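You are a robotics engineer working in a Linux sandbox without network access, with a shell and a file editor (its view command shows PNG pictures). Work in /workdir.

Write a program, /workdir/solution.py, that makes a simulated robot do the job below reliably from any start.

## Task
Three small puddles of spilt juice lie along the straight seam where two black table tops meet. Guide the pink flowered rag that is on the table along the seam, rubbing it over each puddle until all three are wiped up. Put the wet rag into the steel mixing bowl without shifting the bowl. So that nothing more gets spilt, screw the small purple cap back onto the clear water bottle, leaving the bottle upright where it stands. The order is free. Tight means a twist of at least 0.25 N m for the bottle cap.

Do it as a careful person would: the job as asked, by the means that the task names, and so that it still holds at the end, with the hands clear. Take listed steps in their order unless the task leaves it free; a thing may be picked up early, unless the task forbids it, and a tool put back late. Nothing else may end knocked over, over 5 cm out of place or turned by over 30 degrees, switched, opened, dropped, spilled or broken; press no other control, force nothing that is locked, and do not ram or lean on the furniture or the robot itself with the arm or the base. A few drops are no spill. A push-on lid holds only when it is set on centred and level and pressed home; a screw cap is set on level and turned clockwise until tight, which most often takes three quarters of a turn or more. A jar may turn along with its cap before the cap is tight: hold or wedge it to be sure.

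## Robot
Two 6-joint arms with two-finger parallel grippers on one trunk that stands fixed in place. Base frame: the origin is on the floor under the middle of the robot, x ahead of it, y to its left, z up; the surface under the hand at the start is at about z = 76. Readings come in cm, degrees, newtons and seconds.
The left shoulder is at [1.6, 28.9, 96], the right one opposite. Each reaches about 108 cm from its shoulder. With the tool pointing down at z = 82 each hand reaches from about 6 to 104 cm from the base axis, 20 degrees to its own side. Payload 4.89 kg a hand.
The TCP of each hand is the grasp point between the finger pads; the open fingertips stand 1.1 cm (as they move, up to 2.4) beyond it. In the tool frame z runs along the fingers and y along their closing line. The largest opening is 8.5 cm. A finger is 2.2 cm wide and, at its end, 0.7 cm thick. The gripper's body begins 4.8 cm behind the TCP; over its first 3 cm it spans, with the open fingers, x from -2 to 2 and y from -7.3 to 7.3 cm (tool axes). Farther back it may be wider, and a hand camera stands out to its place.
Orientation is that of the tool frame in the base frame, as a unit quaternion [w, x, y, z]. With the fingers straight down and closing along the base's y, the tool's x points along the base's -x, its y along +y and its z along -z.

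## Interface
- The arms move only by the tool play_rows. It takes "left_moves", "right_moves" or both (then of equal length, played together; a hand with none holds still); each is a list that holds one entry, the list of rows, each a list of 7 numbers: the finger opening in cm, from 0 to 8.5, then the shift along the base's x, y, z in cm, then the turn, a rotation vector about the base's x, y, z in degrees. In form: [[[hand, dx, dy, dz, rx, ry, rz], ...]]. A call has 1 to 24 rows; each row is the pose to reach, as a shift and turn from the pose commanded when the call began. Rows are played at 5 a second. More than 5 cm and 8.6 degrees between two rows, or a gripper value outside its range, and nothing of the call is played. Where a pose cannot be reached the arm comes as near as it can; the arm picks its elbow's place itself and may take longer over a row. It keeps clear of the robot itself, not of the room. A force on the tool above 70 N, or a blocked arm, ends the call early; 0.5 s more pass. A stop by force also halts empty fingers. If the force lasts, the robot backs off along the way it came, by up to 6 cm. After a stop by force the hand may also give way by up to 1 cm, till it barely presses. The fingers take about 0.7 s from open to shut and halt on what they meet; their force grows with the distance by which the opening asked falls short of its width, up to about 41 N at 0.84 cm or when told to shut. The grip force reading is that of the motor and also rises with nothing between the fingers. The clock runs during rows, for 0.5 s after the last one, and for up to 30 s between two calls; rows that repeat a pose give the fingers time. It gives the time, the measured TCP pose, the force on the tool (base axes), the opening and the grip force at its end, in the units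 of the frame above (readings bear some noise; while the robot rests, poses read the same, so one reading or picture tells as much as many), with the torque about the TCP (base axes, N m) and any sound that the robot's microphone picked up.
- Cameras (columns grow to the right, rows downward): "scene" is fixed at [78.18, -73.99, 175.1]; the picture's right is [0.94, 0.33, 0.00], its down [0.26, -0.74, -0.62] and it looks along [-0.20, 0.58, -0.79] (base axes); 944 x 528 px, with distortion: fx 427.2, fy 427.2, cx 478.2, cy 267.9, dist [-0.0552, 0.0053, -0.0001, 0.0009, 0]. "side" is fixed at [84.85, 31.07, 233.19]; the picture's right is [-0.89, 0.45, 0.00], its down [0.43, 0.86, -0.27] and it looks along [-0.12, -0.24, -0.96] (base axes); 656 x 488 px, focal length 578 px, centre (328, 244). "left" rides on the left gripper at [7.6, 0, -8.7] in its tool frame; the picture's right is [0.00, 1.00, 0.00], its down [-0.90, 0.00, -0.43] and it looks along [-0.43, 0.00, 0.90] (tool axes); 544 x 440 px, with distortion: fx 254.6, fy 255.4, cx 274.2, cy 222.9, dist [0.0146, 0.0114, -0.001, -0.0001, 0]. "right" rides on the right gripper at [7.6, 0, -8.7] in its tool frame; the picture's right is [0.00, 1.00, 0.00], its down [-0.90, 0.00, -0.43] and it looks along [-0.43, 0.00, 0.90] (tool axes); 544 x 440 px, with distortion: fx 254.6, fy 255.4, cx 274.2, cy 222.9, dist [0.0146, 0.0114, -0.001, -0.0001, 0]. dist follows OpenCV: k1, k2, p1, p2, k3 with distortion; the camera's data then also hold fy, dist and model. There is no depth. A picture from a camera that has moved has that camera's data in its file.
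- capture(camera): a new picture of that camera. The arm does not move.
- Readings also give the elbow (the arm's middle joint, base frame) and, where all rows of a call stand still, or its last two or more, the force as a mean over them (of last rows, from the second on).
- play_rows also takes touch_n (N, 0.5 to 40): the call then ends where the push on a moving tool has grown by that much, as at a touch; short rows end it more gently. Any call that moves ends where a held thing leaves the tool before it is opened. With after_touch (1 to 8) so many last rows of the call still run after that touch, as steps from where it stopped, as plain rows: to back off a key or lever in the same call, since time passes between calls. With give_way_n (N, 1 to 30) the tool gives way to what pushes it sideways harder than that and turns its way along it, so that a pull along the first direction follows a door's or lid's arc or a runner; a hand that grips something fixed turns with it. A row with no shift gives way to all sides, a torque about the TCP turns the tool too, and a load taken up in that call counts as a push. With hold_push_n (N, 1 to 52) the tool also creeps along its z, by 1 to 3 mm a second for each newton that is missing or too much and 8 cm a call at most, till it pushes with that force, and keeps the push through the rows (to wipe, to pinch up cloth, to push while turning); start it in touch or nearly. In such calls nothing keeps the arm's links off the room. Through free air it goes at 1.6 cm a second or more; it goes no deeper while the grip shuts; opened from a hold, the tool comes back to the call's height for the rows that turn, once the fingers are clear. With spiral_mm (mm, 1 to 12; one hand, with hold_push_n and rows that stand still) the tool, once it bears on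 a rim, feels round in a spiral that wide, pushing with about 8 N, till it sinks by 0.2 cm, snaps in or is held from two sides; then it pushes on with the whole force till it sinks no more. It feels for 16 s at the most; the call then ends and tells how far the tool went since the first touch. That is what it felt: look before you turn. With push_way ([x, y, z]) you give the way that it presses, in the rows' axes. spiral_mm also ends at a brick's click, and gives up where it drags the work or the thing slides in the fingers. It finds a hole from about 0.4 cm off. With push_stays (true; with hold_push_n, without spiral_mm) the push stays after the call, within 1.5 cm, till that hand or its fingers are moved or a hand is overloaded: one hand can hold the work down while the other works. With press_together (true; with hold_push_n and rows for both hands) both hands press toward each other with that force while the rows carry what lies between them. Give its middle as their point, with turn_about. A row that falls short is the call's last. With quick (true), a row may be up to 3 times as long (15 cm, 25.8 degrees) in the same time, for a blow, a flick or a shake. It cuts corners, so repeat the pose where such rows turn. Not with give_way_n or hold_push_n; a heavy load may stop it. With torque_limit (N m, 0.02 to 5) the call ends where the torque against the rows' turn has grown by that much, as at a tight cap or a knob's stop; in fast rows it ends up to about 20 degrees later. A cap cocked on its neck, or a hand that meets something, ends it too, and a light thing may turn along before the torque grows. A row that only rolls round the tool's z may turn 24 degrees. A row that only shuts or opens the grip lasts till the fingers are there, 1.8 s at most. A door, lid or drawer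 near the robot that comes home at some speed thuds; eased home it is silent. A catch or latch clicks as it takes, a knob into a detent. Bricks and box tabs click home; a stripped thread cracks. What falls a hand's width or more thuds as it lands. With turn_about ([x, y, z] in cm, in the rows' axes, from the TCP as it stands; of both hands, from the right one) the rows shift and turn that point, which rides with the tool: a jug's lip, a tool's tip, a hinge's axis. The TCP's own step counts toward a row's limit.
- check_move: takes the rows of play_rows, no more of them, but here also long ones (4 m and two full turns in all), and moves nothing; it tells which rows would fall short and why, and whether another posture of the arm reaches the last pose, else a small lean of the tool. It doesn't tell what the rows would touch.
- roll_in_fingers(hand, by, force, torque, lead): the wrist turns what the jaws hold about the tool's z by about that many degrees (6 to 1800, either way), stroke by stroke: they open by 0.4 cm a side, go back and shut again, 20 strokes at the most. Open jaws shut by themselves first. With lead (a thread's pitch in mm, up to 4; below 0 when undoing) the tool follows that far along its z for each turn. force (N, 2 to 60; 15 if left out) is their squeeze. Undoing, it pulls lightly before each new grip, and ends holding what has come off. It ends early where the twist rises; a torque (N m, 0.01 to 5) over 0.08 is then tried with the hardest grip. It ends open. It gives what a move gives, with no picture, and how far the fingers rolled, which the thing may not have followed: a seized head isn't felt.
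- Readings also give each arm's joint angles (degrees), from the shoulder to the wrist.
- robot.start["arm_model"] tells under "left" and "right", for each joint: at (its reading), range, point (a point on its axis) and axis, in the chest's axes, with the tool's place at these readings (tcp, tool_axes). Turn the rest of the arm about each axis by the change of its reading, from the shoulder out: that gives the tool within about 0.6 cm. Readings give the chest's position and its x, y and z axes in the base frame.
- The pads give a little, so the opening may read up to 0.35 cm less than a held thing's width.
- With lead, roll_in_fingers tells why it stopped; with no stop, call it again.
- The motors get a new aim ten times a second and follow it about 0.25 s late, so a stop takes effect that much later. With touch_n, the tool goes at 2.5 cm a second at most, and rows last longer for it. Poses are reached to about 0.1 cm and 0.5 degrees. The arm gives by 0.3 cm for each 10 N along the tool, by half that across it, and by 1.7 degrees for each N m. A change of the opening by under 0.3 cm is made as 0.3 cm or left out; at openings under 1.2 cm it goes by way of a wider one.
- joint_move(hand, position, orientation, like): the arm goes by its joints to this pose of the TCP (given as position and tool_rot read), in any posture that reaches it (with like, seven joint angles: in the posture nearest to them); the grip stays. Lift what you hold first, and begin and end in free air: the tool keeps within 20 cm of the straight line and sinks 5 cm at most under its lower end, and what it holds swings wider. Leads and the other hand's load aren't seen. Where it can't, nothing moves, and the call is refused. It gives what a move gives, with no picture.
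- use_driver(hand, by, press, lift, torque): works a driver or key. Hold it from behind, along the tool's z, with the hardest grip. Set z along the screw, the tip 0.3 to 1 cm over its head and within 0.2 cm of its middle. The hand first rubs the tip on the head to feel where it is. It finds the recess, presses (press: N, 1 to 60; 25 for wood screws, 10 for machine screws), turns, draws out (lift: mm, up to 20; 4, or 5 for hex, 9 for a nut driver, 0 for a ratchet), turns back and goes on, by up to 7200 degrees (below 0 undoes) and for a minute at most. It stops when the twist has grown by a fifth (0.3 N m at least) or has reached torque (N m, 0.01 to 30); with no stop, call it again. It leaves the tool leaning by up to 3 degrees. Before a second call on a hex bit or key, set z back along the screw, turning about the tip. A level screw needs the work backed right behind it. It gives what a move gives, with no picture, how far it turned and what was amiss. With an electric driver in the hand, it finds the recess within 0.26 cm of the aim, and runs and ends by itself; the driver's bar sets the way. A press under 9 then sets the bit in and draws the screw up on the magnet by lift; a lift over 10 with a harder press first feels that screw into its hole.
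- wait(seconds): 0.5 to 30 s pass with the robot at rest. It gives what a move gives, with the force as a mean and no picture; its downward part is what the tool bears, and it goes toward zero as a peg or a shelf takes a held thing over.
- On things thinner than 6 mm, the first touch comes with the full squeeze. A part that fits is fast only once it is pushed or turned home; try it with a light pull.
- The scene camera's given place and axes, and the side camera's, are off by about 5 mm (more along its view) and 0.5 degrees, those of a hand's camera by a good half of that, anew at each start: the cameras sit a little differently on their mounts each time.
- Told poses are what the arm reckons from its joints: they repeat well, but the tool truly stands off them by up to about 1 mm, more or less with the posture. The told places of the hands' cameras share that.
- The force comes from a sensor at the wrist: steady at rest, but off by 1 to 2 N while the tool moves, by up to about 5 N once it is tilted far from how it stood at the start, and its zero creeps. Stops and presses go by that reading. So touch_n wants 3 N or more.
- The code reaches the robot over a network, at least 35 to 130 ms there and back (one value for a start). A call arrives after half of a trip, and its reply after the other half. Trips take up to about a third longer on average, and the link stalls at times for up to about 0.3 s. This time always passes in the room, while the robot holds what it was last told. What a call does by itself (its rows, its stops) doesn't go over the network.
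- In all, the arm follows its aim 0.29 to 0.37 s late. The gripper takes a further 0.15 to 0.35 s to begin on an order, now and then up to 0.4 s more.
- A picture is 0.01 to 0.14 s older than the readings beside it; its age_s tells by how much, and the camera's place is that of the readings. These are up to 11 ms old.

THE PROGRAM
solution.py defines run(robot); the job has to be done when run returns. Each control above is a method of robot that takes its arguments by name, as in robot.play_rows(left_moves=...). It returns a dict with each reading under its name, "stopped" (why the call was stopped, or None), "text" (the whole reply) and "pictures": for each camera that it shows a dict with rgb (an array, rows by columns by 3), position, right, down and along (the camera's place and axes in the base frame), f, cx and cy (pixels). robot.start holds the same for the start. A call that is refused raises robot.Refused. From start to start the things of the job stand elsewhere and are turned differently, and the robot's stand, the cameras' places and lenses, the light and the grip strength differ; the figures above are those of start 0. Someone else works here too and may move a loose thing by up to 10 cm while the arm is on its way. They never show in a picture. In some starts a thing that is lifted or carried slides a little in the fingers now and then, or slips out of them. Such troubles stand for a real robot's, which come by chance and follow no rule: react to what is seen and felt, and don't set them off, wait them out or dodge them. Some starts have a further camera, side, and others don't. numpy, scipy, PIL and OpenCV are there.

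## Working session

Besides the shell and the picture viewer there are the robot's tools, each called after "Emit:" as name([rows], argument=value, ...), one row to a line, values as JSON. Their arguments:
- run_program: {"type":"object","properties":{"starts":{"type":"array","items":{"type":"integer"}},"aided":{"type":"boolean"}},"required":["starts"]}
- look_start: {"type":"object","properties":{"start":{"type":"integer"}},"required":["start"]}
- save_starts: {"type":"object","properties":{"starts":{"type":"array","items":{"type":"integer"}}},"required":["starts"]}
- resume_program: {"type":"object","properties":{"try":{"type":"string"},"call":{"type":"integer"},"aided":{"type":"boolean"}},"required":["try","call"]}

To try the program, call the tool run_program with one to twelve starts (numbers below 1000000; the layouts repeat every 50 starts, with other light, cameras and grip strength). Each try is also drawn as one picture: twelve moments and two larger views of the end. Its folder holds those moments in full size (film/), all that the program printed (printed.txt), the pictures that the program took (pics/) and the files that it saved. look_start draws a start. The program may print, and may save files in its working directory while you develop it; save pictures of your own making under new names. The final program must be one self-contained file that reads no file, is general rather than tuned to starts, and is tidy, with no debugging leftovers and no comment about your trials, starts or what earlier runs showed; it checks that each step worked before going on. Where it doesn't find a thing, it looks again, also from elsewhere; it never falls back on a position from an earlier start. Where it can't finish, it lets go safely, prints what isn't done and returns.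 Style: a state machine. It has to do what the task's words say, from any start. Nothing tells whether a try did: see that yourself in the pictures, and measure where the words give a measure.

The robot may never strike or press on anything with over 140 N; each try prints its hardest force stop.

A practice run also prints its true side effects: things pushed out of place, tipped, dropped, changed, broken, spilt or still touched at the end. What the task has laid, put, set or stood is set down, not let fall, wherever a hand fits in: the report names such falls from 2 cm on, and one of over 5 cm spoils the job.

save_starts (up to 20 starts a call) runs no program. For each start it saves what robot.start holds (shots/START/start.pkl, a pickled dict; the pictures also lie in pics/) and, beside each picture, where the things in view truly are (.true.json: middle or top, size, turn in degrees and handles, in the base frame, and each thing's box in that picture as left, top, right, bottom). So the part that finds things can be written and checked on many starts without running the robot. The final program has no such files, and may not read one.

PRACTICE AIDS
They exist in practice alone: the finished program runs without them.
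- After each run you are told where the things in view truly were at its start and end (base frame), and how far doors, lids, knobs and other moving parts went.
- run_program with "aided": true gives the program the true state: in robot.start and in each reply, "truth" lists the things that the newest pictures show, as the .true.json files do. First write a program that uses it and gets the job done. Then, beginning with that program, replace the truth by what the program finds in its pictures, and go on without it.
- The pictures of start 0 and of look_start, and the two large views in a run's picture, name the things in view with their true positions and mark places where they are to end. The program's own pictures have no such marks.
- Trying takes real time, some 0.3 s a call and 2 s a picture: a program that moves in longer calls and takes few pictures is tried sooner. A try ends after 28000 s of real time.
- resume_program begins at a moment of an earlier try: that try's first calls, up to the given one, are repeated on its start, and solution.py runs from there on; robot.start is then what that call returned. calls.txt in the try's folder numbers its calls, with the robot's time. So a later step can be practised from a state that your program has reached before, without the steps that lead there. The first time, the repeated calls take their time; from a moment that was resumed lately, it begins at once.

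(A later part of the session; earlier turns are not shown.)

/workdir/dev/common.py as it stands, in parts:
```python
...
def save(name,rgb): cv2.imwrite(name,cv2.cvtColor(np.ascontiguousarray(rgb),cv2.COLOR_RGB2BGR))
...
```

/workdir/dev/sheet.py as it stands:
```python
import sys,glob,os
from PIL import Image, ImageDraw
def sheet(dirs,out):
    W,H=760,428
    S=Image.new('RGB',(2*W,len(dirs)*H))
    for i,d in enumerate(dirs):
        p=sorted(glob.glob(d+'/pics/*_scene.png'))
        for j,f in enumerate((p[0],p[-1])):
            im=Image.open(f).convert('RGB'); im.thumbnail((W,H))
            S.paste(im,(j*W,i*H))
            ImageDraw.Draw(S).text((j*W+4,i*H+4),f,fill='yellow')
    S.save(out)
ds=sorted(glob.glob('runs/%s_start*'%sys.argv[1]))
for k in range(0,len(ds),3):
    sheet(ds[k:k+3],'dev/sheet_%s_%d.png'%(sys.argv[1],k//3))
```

```bash
cd /workdir && python3 dev/sheet.py 053; ls dev/sheet_053*; sed -n 1280,1388p solution.py; cut -c1-60 runs/053_start1224/calls.txt | tail -62
```

```text
dev/sheet_053_0.png
dev/sheet_053_1.png
dev/sheet_053_2.png
dev/sheet_053_3.png

    # ------------------------------------------------------------ states: the rag

    def find_rag(self):
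        arm = self.right
        self.free_hands()
        self.park(self.left)
        arm.grip(6.0)
        views = self.look("right", *self.fixed)
        if self.puddles is None:
            self.puddles = self.search(find_puddles, "the puddles", views, [arm])
        self.rag = self.search(find_rag, "the rag", views, [arm, self.left])
        return State.TAKE_RAG

    def take_rag(self):
        """Pinch the rag up near its middle."""
        arm = self.right
        self.park(self.left)
        self.send(arm, at(self.rag - [4, 0], TABLE + 26), pointing(0))
        view = self.look_ahead(arm)[0]
        in_bowl = rag_in_bowl(view, self.bowl)
        places = rag_grips(view) if in_bowl is None else [in_bowl]
        if not places:
            return State.FIND_RAG
        for place in places:
            tool = self.best_grip(arm, place, (0, 10, 20), (0, 45, 90, 135, -45, -90), 2.0)
            if tool is not None:
                break
        else:
            raise Stuck("the rag lies where the hand can't get at it")
        self.send(arm, at(place, TABLE + 9), tool)
        purple = self.look("right")[0].sample(grid(around(place, 3), 0.3, TABLE + 1.5))[..., 0]
        if np.mean(purple > 0.07) < 0.45:
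            return State.FIND_RAG
        arm.move(at(place, TABLE + 6), tool)
        arm.move(at(place, TABLE), step=1.0, touch_n=4)
        arm.push(6, rows=4)
        arm.opening = 0
        arm.push(6, rows=8)
        if not arm.hold(0.12, 2.5):
            arm.grip(6.0)
            return State.FIND_RAG
        arm.fly(at(place, TABLE + 27), tool, step=3.0)
        return State.WIPE if "wipe" in self.todo and self.visits[State.CHECK_SEAM] < 3 else State.STOW_RAG

    def seam(self):
        """The ends of a stroke over all the puddles, the far one first, and the way across it to the left."""
        way = unit(self.puddles[-1] - self.puddles[0])
        return np.array([self.puddles[-1] + 7 * way, self.puddles[0] - 6 * way]), np.array([-way[1], way[0]])

    def wipe(self):
        arm, tool = self.right, pointing(90)
        ends, across = self.seam()
        self.send(arm, at(ends[0], TABLE + 27), tool)
        self.look_ahead(arm)
        gaps = {lane: min(self.room(arm, place + lane * across, tool) for place in np.linspace(*ends, 8))
                for lane in np.arange(-3, 1.6, 0.5)}
        lanes = [lane for lane, gap in gaps.items() if gap > (4.5 if lane > 0 else 1.5)]
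        if not lanes:
            raise Stuck("there is no room for the hand along the seam")
        for stroke, wish in enumerate((0, 0, -1.5, 1.5, -1.5, 1.5, 0, 0)):
            lane = min(lanes, key=lambda free: abs(free - wish))
            start, end = (ends[::-1] if stroke % 2 else ends) + lane * across
            if stroke == 0:
                arm.fly(at(start, TABLE + 5.5), tool, step=3.5)
                arm.move(at(start, TABLE), step=1.0, touch_n=4)
            for place in (start, end):
                if np.linalg.norm(place - arm.position[:2]) > 0.7:
                    arm.move(at(place, arm.position[2]), step=1.5, hold_push_n=8)
        arm.fly(at(arm.position, TABLE + 27), tool, step=3.5)
        return State.CHECK_SEAM

    def check_seam(self):
        ends, across = self.seam()
        for yaw, aside in ((0, 17), (0, 27), (90, 14), (0, -24)):
            self.send(self.right, at(ends.mean(0) + aside * across, TABLE + 35), pointing(yaw))
            left = juice_left(*self.look("right"), self.puddles)
            if left is not None:
                break
        if left is not None and left < 0.5:
            del self.todo["wipe"]
        return State.WIPE if "wipe" in self.todo and self.visits[State.CHECK_SEAM] < 3 else State.STOW_RAG

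    def stow_rag(self):
        arm, tool = self.right, pointing(90)
        for height in (33, 26):
            self.send(arm, at(self.bowl, TABLE + height), tool, step=3.5)
            bowl = self.search(find_bowl, "the bowl", self.look("right", "scene"), [arm])
            moved, self.bowl = np.linalg.norm(bowl - self.bowl), bowl
            if moved > 1.5:
                return State.STOW_RAG
        arm.move(at(self.bowl, TABLE + 7), tool, step=2.0, touch_n=4)
        arm.grip(5.0)
        arm.fly(at(self.bowl, TABLE + 20), tool, step=3.0)
        return State.CHECK_BOWL

    def check_bowl(self):
        arm = self.right
        arm.opening = 8.5
        self.send(arm, at(self.bowl + 8 * heading(90)[:2], TABLE + 36), pointing(90))
        view = self.look_ahead(arm)[0]
        if rag_in_bowl(view, self.bowl) is None or rag_over_rim(view, self.bowl):
            return State.FIND_RAG
        del self.todo["stow"]
        return State.DONE


def run(robot):
    Job(robot).run()
114 178.0 s play_rows
115 180.7 s play_rows
116 182.2 s play_rows
117 189.4 s play_rows
118 191.9 s play_rows
119 195.1 s play_rows
120 195.2 s capture
121 195.4 s capture
122 197.8 s play_rows
123 200.0 s play_rows
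124 205.3 s play_rows
125 210.5 s play_rows
126 211.6 s play_rows
127 217.0 s play_rows
128 218.3 s play_rows
129 223.7 s play_rows
130 225.0 s play_rows
131 230.2 s play_rows
132 231.5 s play_rows
133 236.9 s play_rows
134 238.0 s play_rows
135 243.4 s play_rows
136 248.5 s play_rows
137 250.7 s play_rows
138 253.9 s play_rows
139 254.0 s capture
140 257.2 s play_rows
141 257.3 s capture
142 257.4 s capture
143 259.8 s play_rows
144 261.7 s play_rows
145 267.1 s play_rows
146 272.2 s play_rows
147 273.1 s play_rows
148 278.5 s play_rows
149 279.9 s play_rows
150 285.2 s play_rows
151 286.6 s play_rows
152 291.9 s play_rows
153 293.3 s play_rows
154 298.6 s play_rows
155 299.8 s play_rows
156 305.1 s play_rows
157 310.3 s play_rows
158 312.4 s play_rows
159 315.6 s play_rows
160 315.7 s capture
161 317.1 s play_rows
162 317.2 s capture
163 320.4 s play_rows
164 320.5 s capture
165 320.6 s capture
166 322.1 s play_rows
167 322.2 s capture
168 322.3 s capture
169 330.7 s play_rows
170 333.1 s play_rows
171 334.8 s play_rows
172 336.0 s play_rows
173 337.6 s play_rows
174 337.7 s capture
175 337.8 s capture
```

View /workdir/dev/sheet_053_0.png

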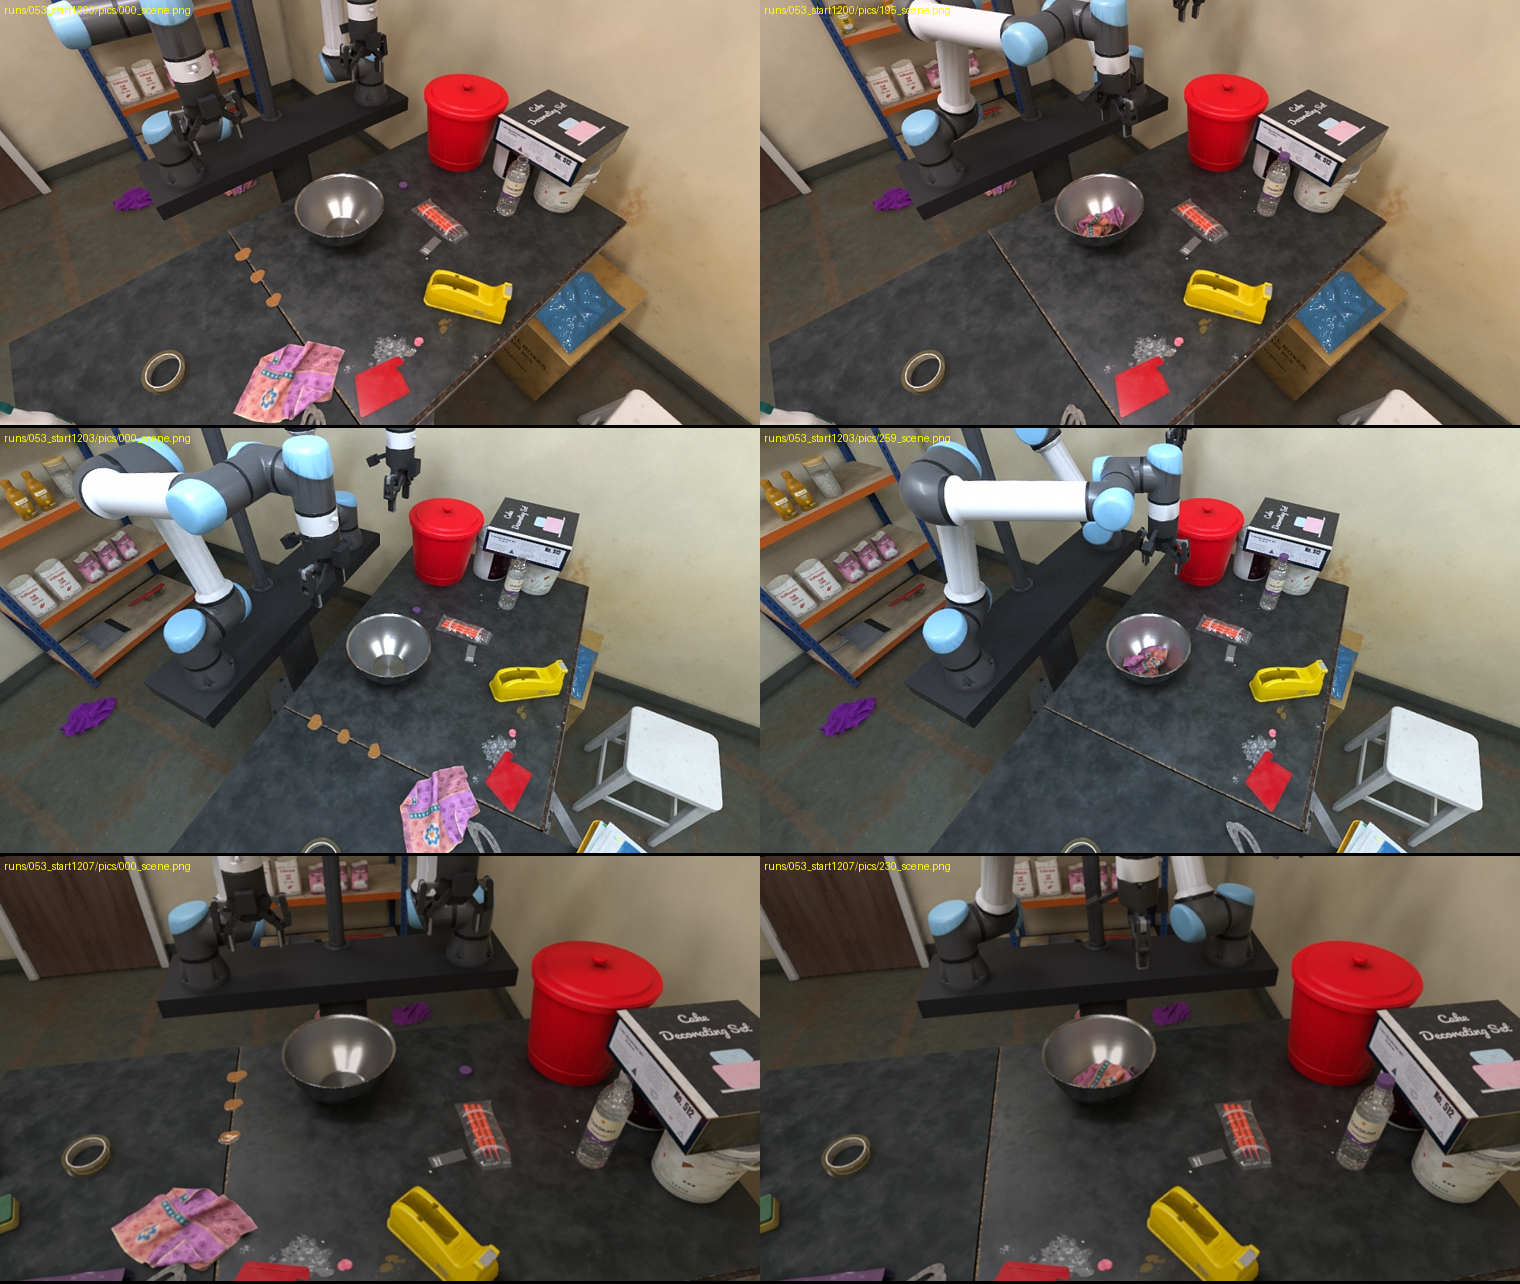

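View /workdir/dev/sheet_053_1.png

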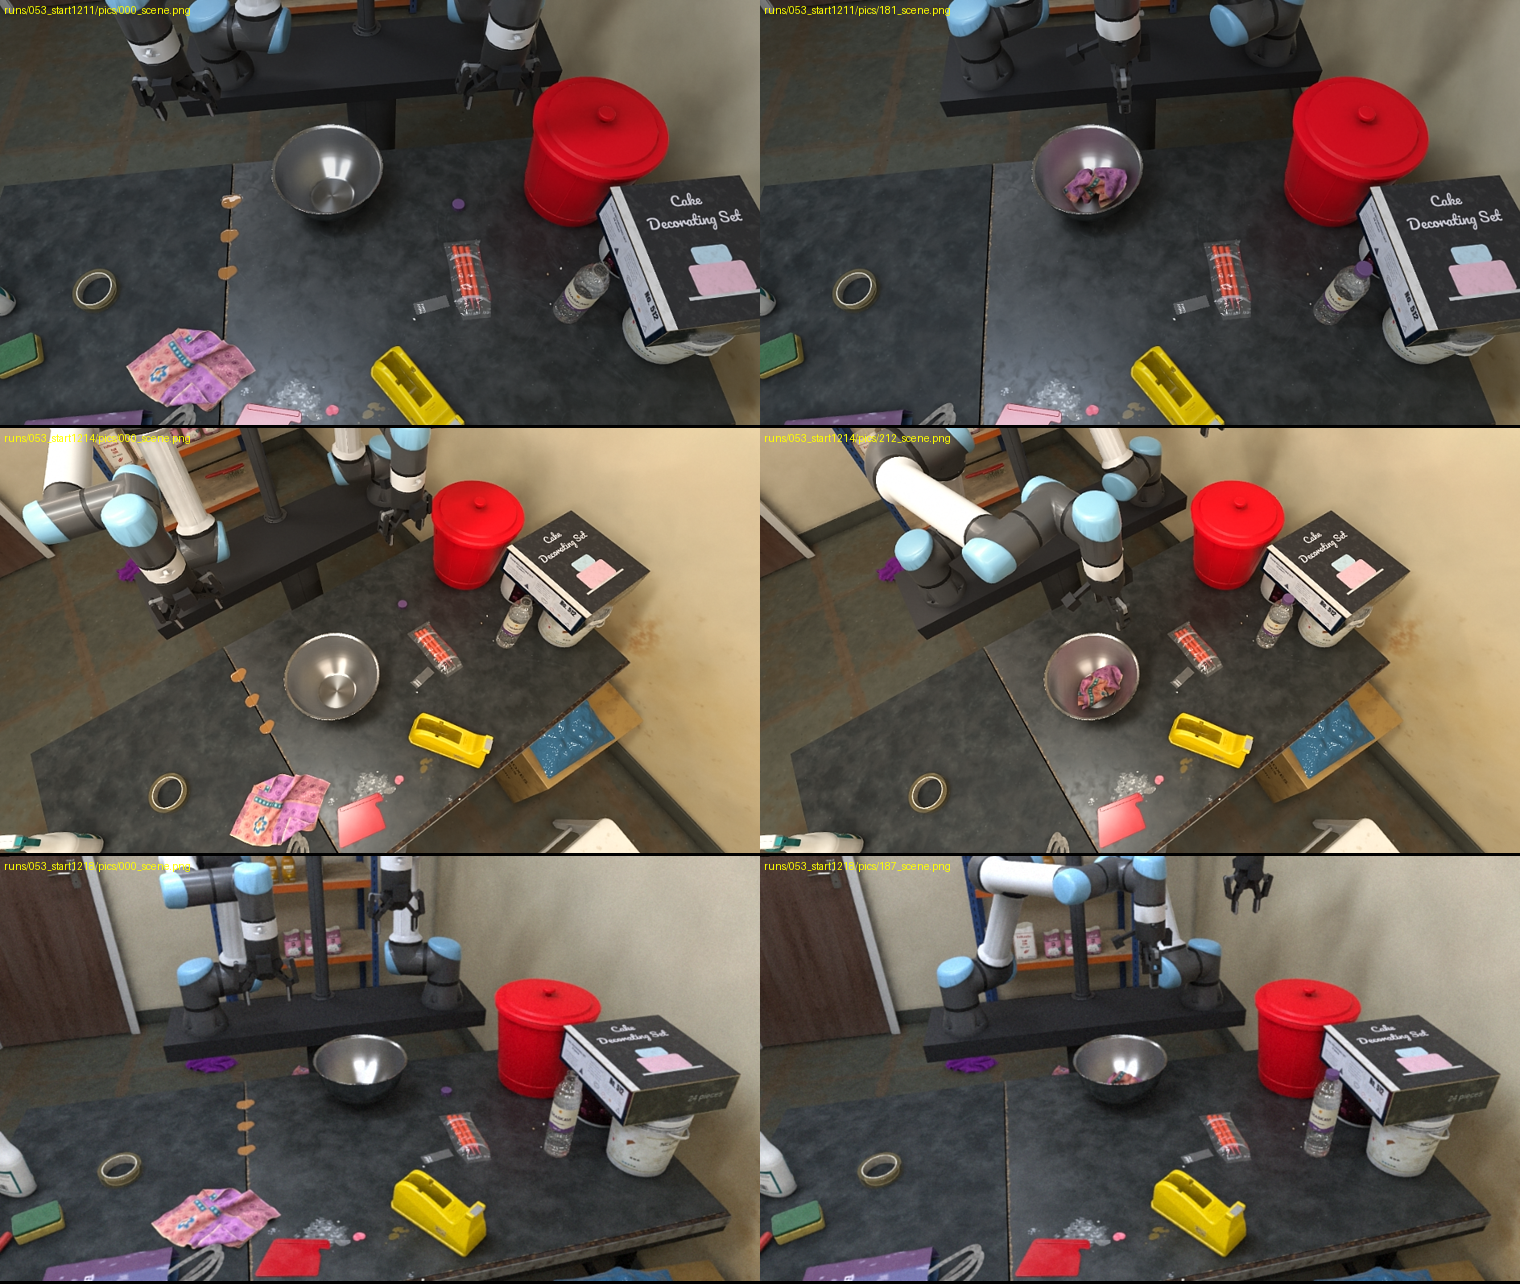

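View /workdir/dev/sheet_053_2.png

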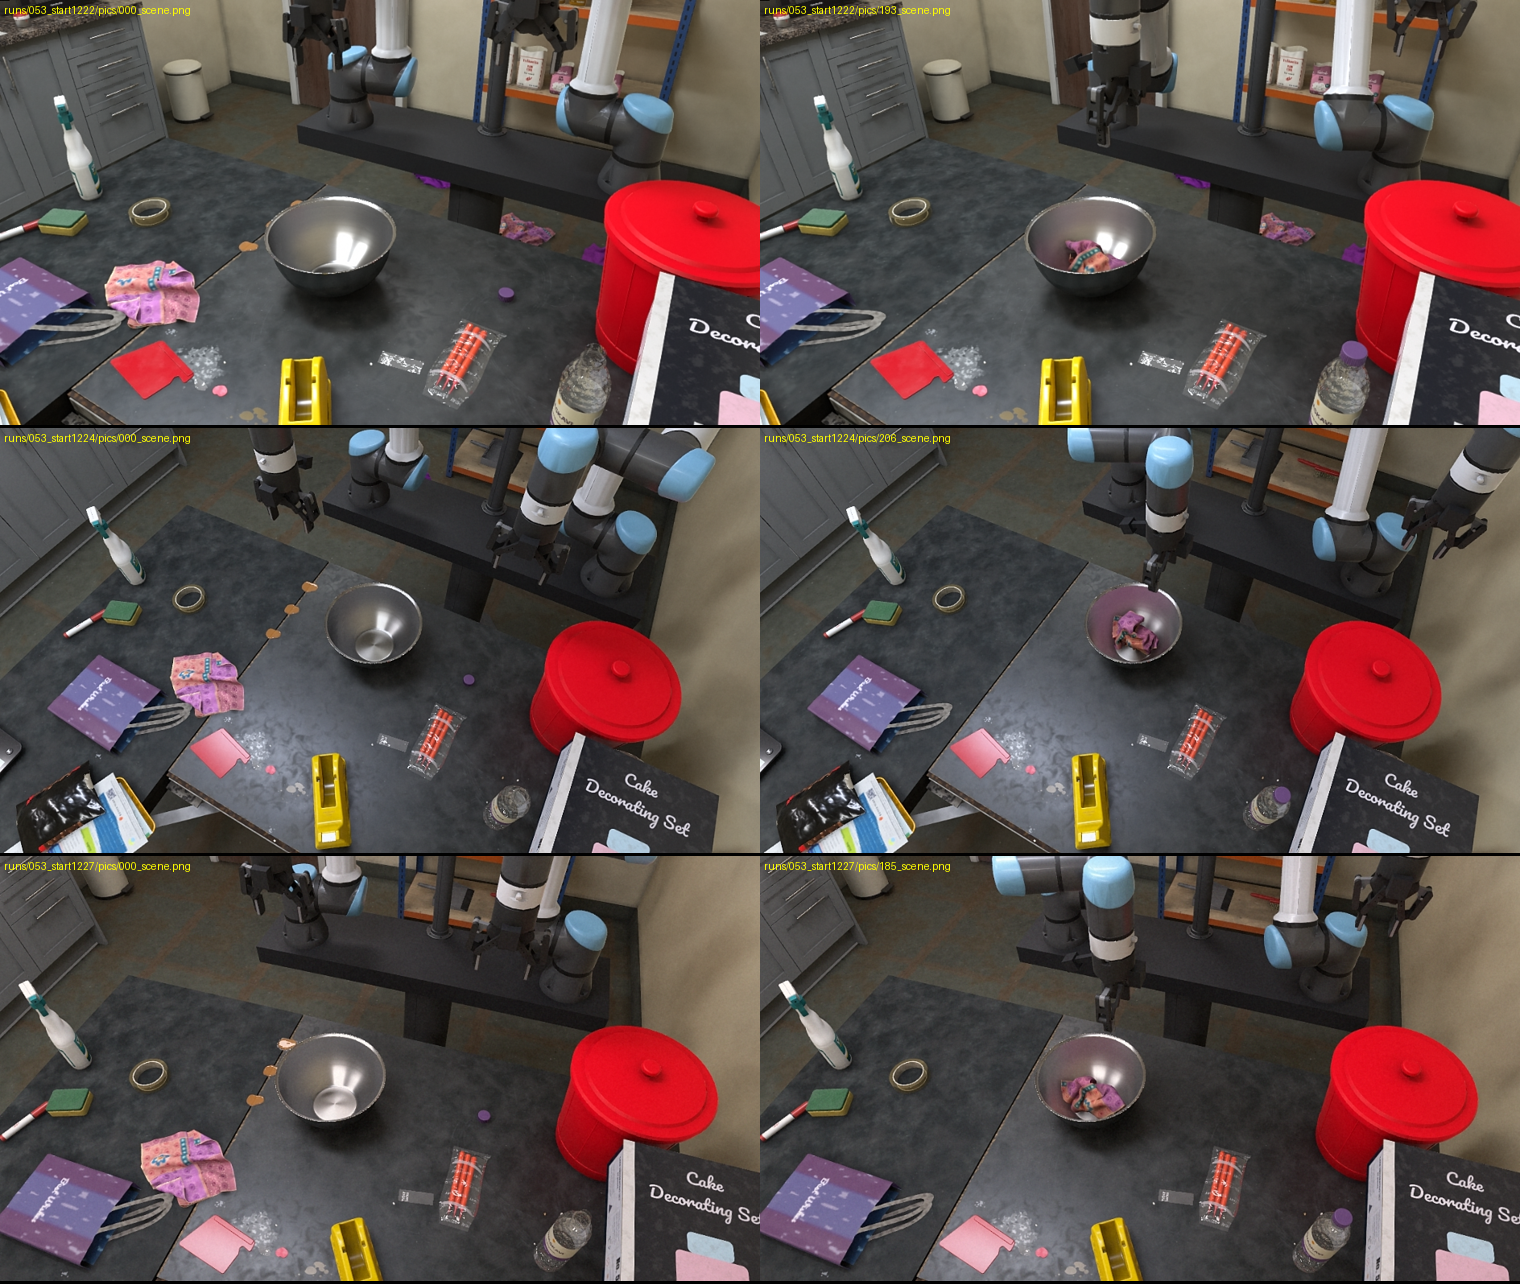

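View /workdir/dev/sheet_053_3.png

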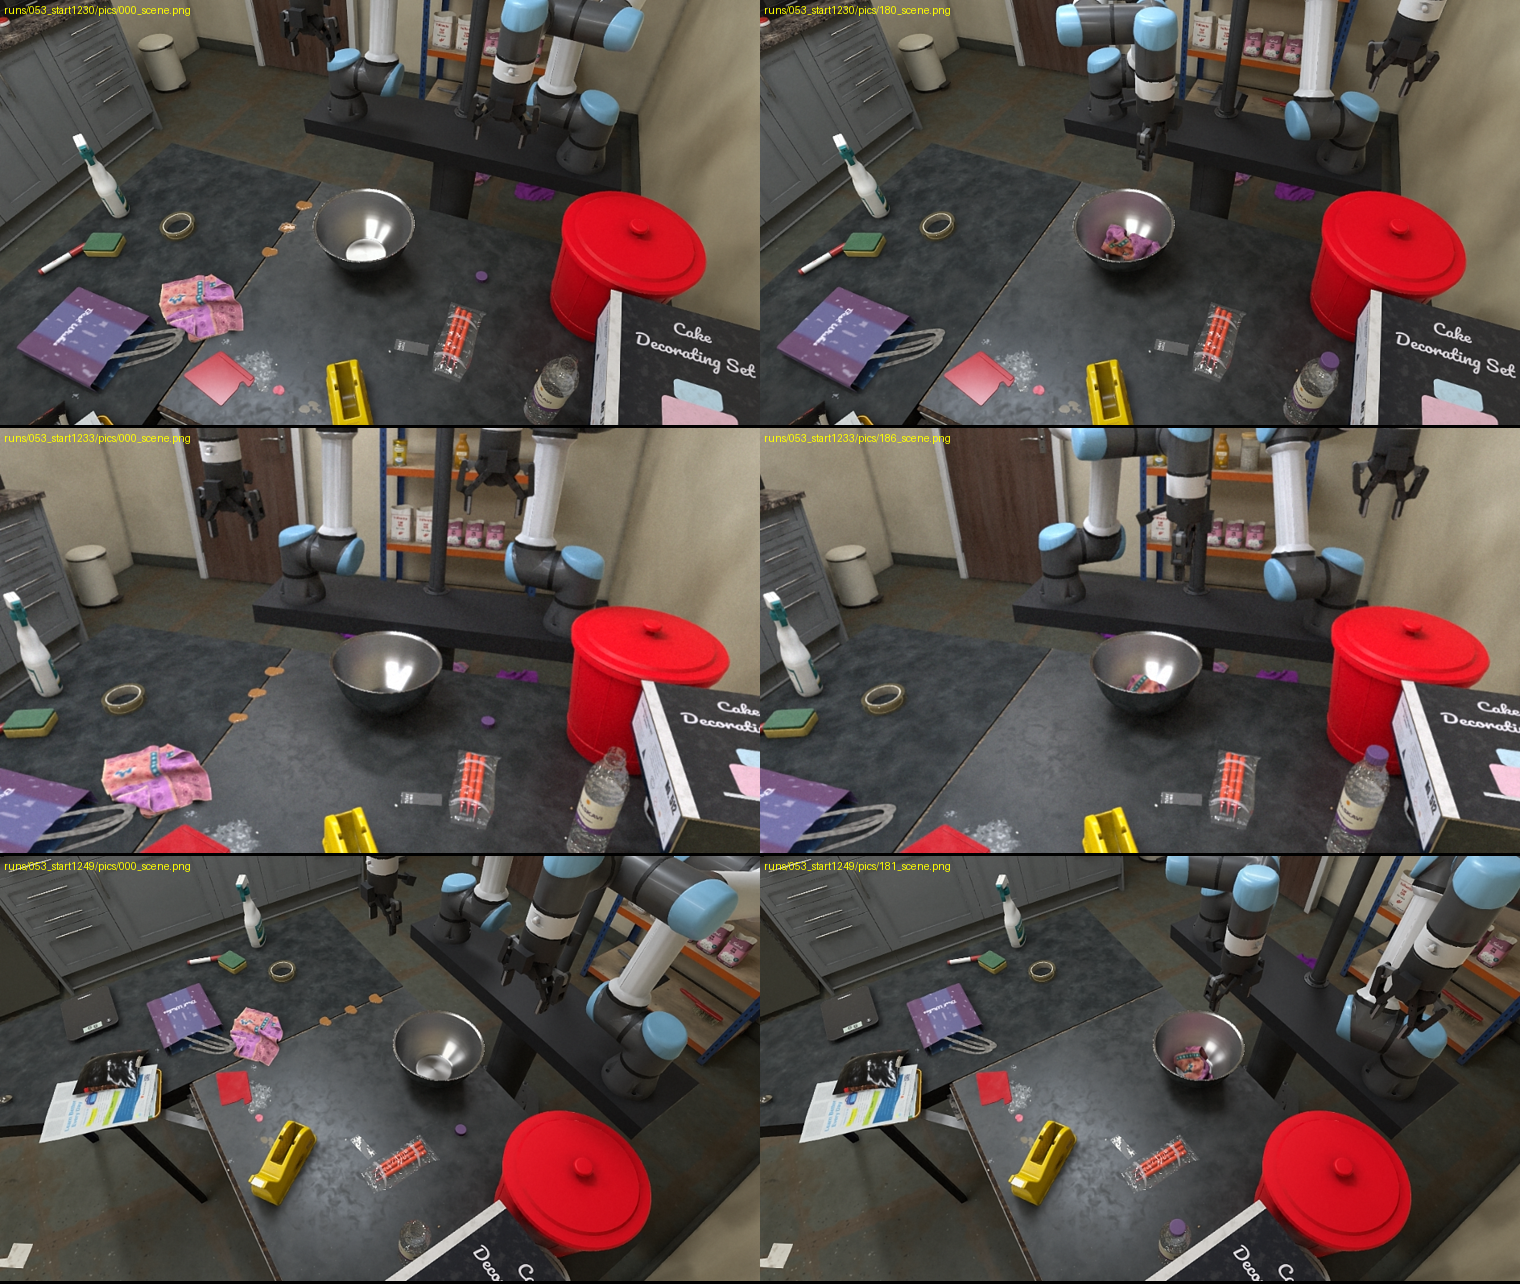

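```bash
cd /workdir && ls runs/053_start1224/pics/*.png | tail -14; ls runs/053_start1203/pics/*.png | head -60; sed -n 1160,1280p solution.py; sed -n 412,456p solution.py
```

```text
runs/053_start1224/pics/136_right.png
runs/053_start1224/pics/144_right.png
runs/053_start1224/pics/145_scene.png
runs/053_start1224/pics/167_right.png
runs/053_start1224/pics/169_right.png
runs/053_start1224/pics/170_scene.png
runs/053_start1224/pics/191_right.png
runs/053_start1224/pics/193_right.png
runs/053_start1224/pics/195_right.png
runs/053_start1224/pics/196_scene.png
runs/053_start1224/pics/198_right.png
runs/053_start1224/pics/199_scene.png
runs/053_start1224/pics/205_right.png
runs/053_start1224/pics/206_scene.png
runs/053_start1203/pics/000_left.png
runs/053_start1203/pics/000_right.png
runs/053_start1203/pics/000_scene.png
runs/053_start1203/pics/000_side.png
runs/053_start1203/pics/003_left.png
runs/053_start1203/pics/004_right.png
runs/053_start1203/pics/005_scene.png
runs/053_start1203/pics/007_left.png
runs/053_start1203/pics/008_left.png
runs/053_start1203/pics/009_right.png
runs/053_start1203/pics/010_scene.png
runs/053_start1203/pics/011_side.png
runs/053_start1203/pics/015_right.png
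runs/053_start1203/pics/016_scene.png
runs/053_start1203/pics/018_right.png
runs/053_start1203/pics/032_left.png
runs/053_start1203/pics/033_scene.png
runs/053_start1203/pics/034_side.png
runs/053_start1203/pics/036_left.png
runs/053_start1203/pics/037_left.png
runs/053_start1203/pics/038_right.png
runs/053_start1203/pics/039_scene.png
runs/053_start1203/pics/040_side.png
runs/053_start1203/pics/043_right.png
runs/053_start1203/pics/044_scene.png
runs/053_start1203/pics/046_right.png
runs/053_start1203/pics/065_left.png
runs/053_start1203/pics/066_scene.png
runs/053_start1203/pics/068_left.png
runs/053_start1203/pics/080_left.png
runs/053_start1203/pics/088_left.png
runs/053_start1203/pics/091_left.png
runs/053_start1203/pics/093_left.png
runs/053_start1203/pics/095_left.png
runs/053_start1203/pics/098_left.png
runs/053_start1203/pics/099_left.png
runs/053_start1203/pics/103_left.png
runs/053_start1203/pics/116_left.png
runs/053_start1203/pics/121_left.png
runs/053_start1203/pics/125_left.png
runs/053_start1203/pics/130_left.png
runs/053_start1203/pics/142_left.png
runs/053_start1203/pics/154_left.png
runs/053_start1203/pics/159_left.png
runs/053_start1203/pics/168_left.png
runs/053_start1203/pics/180_left.png
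runs/053_start1203/pics/188_left.png
runs/053_start1203/pics/201_left.png
runs/053_start1203/pics/207_right.png
runs/053_start1203/pics/208_scene.png
runs/053_start1203/pics/209_side.png
runs/053_start1203/pics/211_right.png
runs/053_start1203/pics/212_scene.png
runs/053_start1203/pics/216_right.png
runs/053_start1203/pics/224_right.png
runs/053_start1203/pics/225_scene.png
runs/053_start1203/pics/246_right.png
runs/053_start1203/pics/248_right.png
runs/053_start1203/pics/249_scene.png
runs/053_start1203/pics/251_right.png
        return State.RETURN_CAP

    def cap_caught(self, place):
        """The cap is on its thread, so it must not be carried off any more: the bottle would come along."""
        self.bottle, self.turned, self.left.load = place, 0.0, None

    def lift_cap(self):
        """Lift the cap clear of the neck. If the bottle rises too, set it down again and leave the cap on it."""
        arm, lift = self.left, 2.2
        before = self.bottle_seen(*self.look("left"))
        before = self.bottle if before is None else before
        arm.rise(lift, step=0.5)
        view, = self.look("left")
        sits_well = self.mouth is not None and self.follow_cap(view)
        standing = self.bottle_seen(view)
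        view.origin[2] -= lift
        hanging = self.bottle_seen(view)
        misses = [np.inf if place is None else np.linalg.norm(place - before) for place in (standing, hanging)]
        if misses[1] > min(misses[0], 0.6):
            return State.AIM_CAP if sits_well else State.RETURN_CAP
        self.cap_caught(hanging)
        arm.feel(arm.position - [0, 0, lift + 0.5], step=0.2)
        arm.grip(3.8)
        arm.fly(*self.over_cap(arm.yaw, 0.45))
        return State.RUN_DOWN

    def over_cap(self, yaw, gap):
        """The pose that has the fingertips a little above the cap on the bottle."""
        top = self.table + BOTTLE_HEIGHT - SEAT_DEPTH + CAP_HEIGHT
        return self.left.linkage.within_reach(at(self.bottle, top + FINGERTIPS + gap), pointing(yaw))

    def start_thread(self):
        """Turn the held cap into its thread. If it binds so soon, it is askew and is turned back for another go."""
        arm, before = self.left, self.left.yaw
        force = float(np.clip(0.4 * arm.read("grip_force"), 6, 12))
        pivot = (arm.rotation @ self.mouth).tolist()
        arm.push(force, rows=8)
        if not arm.play(rotate=(0, 0, -80), rows=16, hold_push_n=force, torque_limit=0.15, turn_about=pivot):
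            arm.play(rotate=(0, 0, FRONT_YAW + 70 - arm.yaw), rows=20, hold_push_n=force, turn_about=pivot)
            return State.START_THREAD
        self.turned = before - arm.yaw
        arm.push(1.5, rows=6)
        arm.grip(3.8)
        arm.fly(*self.over_cap(arm.yaw, 0.45))
        return State.RUN_DOWN

    def touch_cap(self, yaw):
        """Set the shut fingertips on the middle of the cap's top; False if it isn't where it should be."""
        arm = self.left
        arm.fly(*self.over_cap(yaw, 0.4))
        if arm.opening > 0:
            arm.grip(0)
        bottle = self.bottle_seen(*self.look("left"))
        if bottle is None or arm.width > 0.7:
            return False
        if np.linalg.norm(bottle - self.bottle) > 0.35:
            self.bottle = bottle
        over = self.over_cap(yaw, 0.4)
        arm.settle(*over, within=0.08)
        touched = arm.feel(arm.position - [0, 0, 1.2], step=0.15)
        return touched and arm.position[2] > over[0][2] - 0.9

    def press(self, force):
        """Press straight down on the cap, taking the lean out of the bending arm; False if the cap gives way."""
        arm, height = self.left, self.left.position[2]
        give = 0.04     # cm per N
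        for _ in range(9):
            push = arm.read("contact_force")[2]
            if push > force - 2.5 or arm.position[2] < height - 0.4:
                break
            depth = give * min(force - push, 18)
            lean = np.degrees(np.cross(arm.rotation[:, 2], [0, 0, -1]))
            arm.play(at(self.bottle - arm.fingertips[:2], -depth), lean, rows=3, turn_about=[0, 0, -FINGERTIPS])
            if depth > 0.4:
                give = min(depth / max(arm.read("contact_force")[2] - push, 1.0), 0.065)
        return arm.read("contact_force")[2] > force - 5

    def twist_cap(self, force, angle, step, twist):
        """Turn the cap clockwise under the fingertips, whose push keeps the bottle from turning on the table.

        Returns whether the twist was reached, or None where the fingertips got no footing on the cap.
        """
        arm, reached = self.left, None
        if self.touch_cap(FRONT_YAW + angle / 2) and self.press(force):
            before = arm.yaw
            arm.play(rotate=(0, 0, -angle), rows=round(angle / step), torque_limit=twist)
            reached = "torque" in (arm.reading["stopped"] or "")
            self.turned += before - arm.yaw
        clear = self.over_cap(arm.yaw, 0.45)
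        for _ in range(10):
            if arm.position[2] < clear[0][2] - 0.2:
                arm.move(*clear, step=0.3)
        return reached

    def run_down(self):
        snug = self.twist_cap(force=30, angle=140, step=6, twist=0.11)
        if snug is None:
            return State.FIND_BOTTLE
        return State.TIGHTEN if snug or self.turned > 450 else State.RUN_DOWN

    def tighten(self):
        twist = TIGHT + max(0.1 - 0.02 * self.visits[State.TIGHTEN], 0.04)
        tight = self.twist_cap(force=61, angle=24, step=4, twist=twist)
        if tight is None:
            return State.FIND_BOTTLE
        if not tight:
            return State.RUN_DOWN
        print(f"After {self.turned:.0f} degrees the cap withstands a twist of {twist:.2f} N m.")
        return State.CHECK_CAP

    def check_cap(self):
        arm = self.left
        arm.fly(arm.position - 3 * heading(FRONT_YAW) + [0, 0, 0.3], pointing(FRONT_YAW))
        arm.grip(5.2)
        view, = self.look("left")
        if self.bottle_seen(view) is None or not wears_cap(view, self.bottle):
            return State.FIND_BOTTLE
        del self.todo["screw"]
        arm.fly(arm.position - 8 * heading(FRONT_YAW), arm.rotation)
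        return State.FIND_RAG

    return purple.sum() * 0.1 ** 2 > 3.5


def bare_table(view, points):
    """Which points of a grid show nothing but table top."""
    tones = view.sample(points)
    light = np.nan_to_num(tones[..., 2]).astype(np.float32)
    even = abs(light - cv2.GaussianBlur(light, (0, 0), 4)) < 0.2
    return even & (abs(tones[..., 0]) < 0.08) & (abs(tones[..., 1]) < 0.25) & (abs(tones[..., 2]) < 0.6)


def juice_left(view, puddles):
    """The area of juice in a strip where the puddles lay, or None where the rag or anything else hides it."""
    middle, way = (puddles[0] + puddles[-1]) / 2, unit(puddles[-1] - puddles[0])
    half = np.linalg.norm(puddles[-1] - middle) + 4
    along, across = np.meshgrid(np.arange(-half - 8, half + 8, 0.2), np.arange(-12, 12, 0.2))
    xy = middle + along[..., None] * way + across[..., None] * [-way[1], way[0]]
    tones = view.sample(np.dstack([xy, np.full_like(along, TABLE)]))
    rag = cv2.dilate(cv2.morphologyEx(is_pink(tones).astype(np.uint8), cv2.MORPH_OPEN, disc(3)), disc(11))
    strip = (abs(along) < half) & (abs(across) < 4)
    plain = strip & (abs(tones[..., 0] + 0.05) < 0.2) & (rag == 0)
    if plain[strip & (abs(across) < 2.5)].mean() < 0.97:
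        return None
    warm = tones[..., 1] - np.median(tones[..., 1][plain])
    glint = cv2.morphologyEx(np.nan_to_num(tones[..., 2]).astype(np.float32), cv2.MORPH_TOPHAT, disc(15))
    strong, faint = (cv2.morphologyEx((plain & wet).astype(np.uint8), cv2.MORPH_OPEN, disc(radius))
                     for wet, radius in (((warm > 0.5) | (glint > 0.6), 2), (warm > 0.25, 4)))
    return (strong | faint).sum() * 0.2 ** 2


def rag_in_bowl(view, bowl):
    """The place nearest to the middle of the bowl's bottom that the rag covers, or None."""
    points = grid(around(bowl, 8), 0.3, TABLE + 2)
    cloth = cv2.morphologyEx(is_vivid(view.sample(points)).astype(np.uint8), cv2.MORPH_CLOSE, disc(3))
    nearness = 5.5 - np.linalg.norm(points[..., :2] - bowl, axis=-1)
    place, score = best_cell(cv2.erode(cloth, disc(5)) * nearness, points)
    return place if score > 0 else None


def rag_over_rim(view, bowl):
    """Whether cloth hangs out over the bowl's rim."""
    spokes = np.multiply.outer(BOWL_RADIUS + np.linspace(-2, 1.5, 12), heading(np.arange(0, 360, 2)))
    return is_vivid(view.sample(at(bowl, TABLE + BOWL_HEIGHT) + spokes)).all(0).sum() > 2
```

```bash
cd /workdir && ls runs/053_start1222/pics/*.png | tail -9 && python3 - <<'E'
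from PIL import Image, ImageDraw
import glob
a=sorted(glob.glob('runs/053_start1222/pics/*_right.png'))
fs=[a[-5],a[-4],'runs/053_start1224/pics/167_right.png','runs/053_start1224/pics/191_right.png','runs/053_start1224/pics/193_right.png','runs/053_start1203/pics/016_scene.png','runs/053_start1203/pics/033_scene.png','runs/053_start1203/pics/036_left.png','runs/053_start1203/pics/201_left.png']
S=Image.new('RGB',(3*600,3*450))
for i,f in enumerate(fs):
    im=Image.open(f).convert('RGB'); im.thumbnail((600,450)); S.paste(im,(i%3*600,i//3*450)); ImageDraw.Draw(S).text((i%3*600+4,i//3*450+4),f,fill='yellow')
S.save('dev/check_053.png')
E
```

```text
runs/053_start1222/pics/156_right.png
runs/053_start1222/pics/157_scene.png
runs/053_start1222/pics/179_right.png
runs/053_start1222/pics/181_right.png
runs/053_start1222/pics/182_scene.png
runs/053_start1222/pics/184_right.png
runs/053_start1222/pics/185_scene.png
runs/053_start1222/pics/192_right.png
runs/053_start1222/pics/193_scene.png
```

View /workdir/dev/check_053.png

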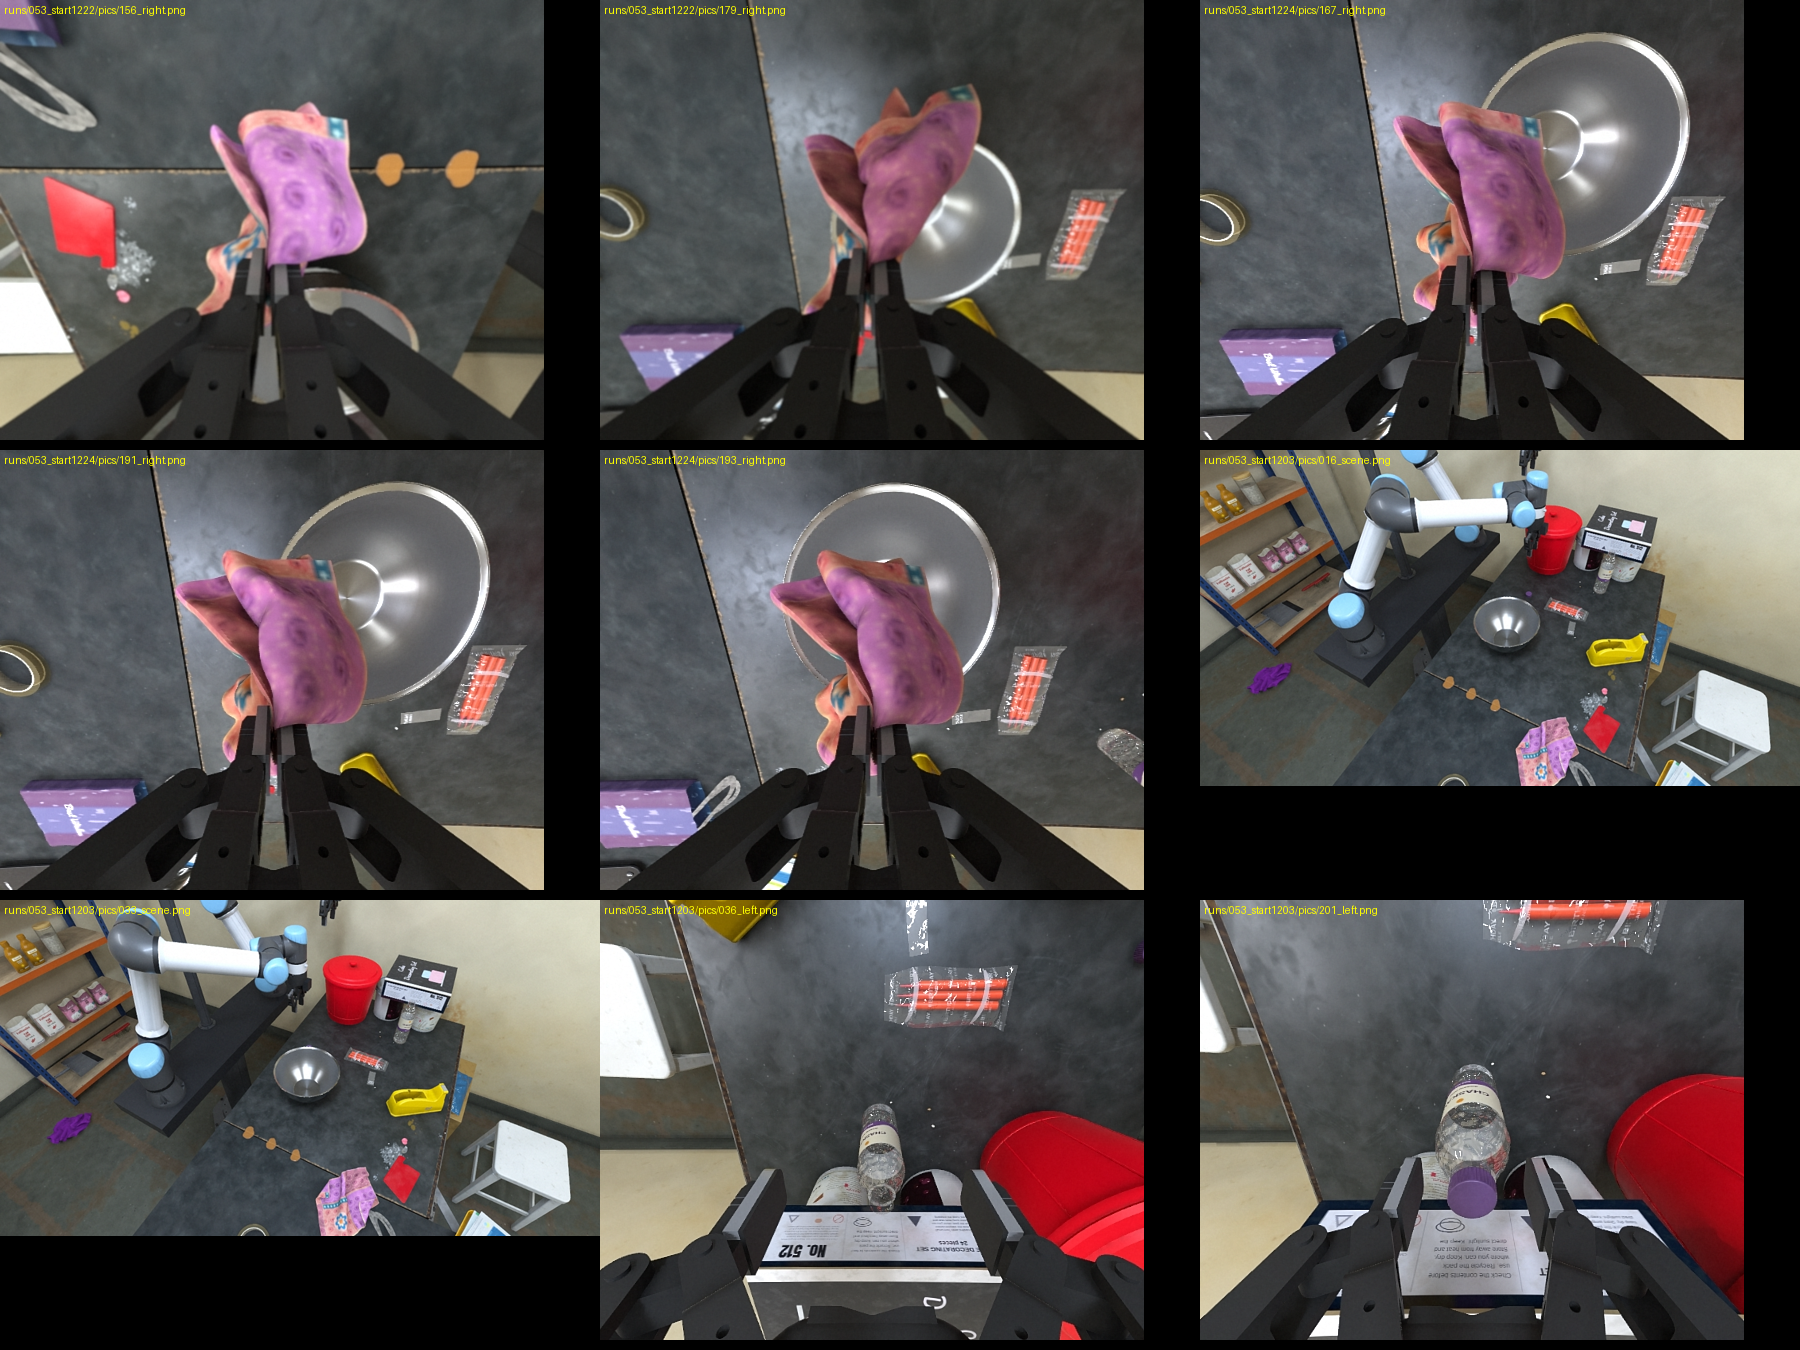

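```bash
cd /workdir && cmp solution.py runs/053_start1200/solution.py && cmp solution.py runs/052_start86/solution.py && python3 -m py_compile solution.py && echo "solution.py is the version that was tried"; grep -l "slipped" runs/05[23]_start*/printed.txt; grep -L "The job is done" runs/05[23]_start*/printed.txt
```

```text
solution.py is the version that was tried
runs/052_start86/printed.txt
runs/053_start1203/printed.txt
```

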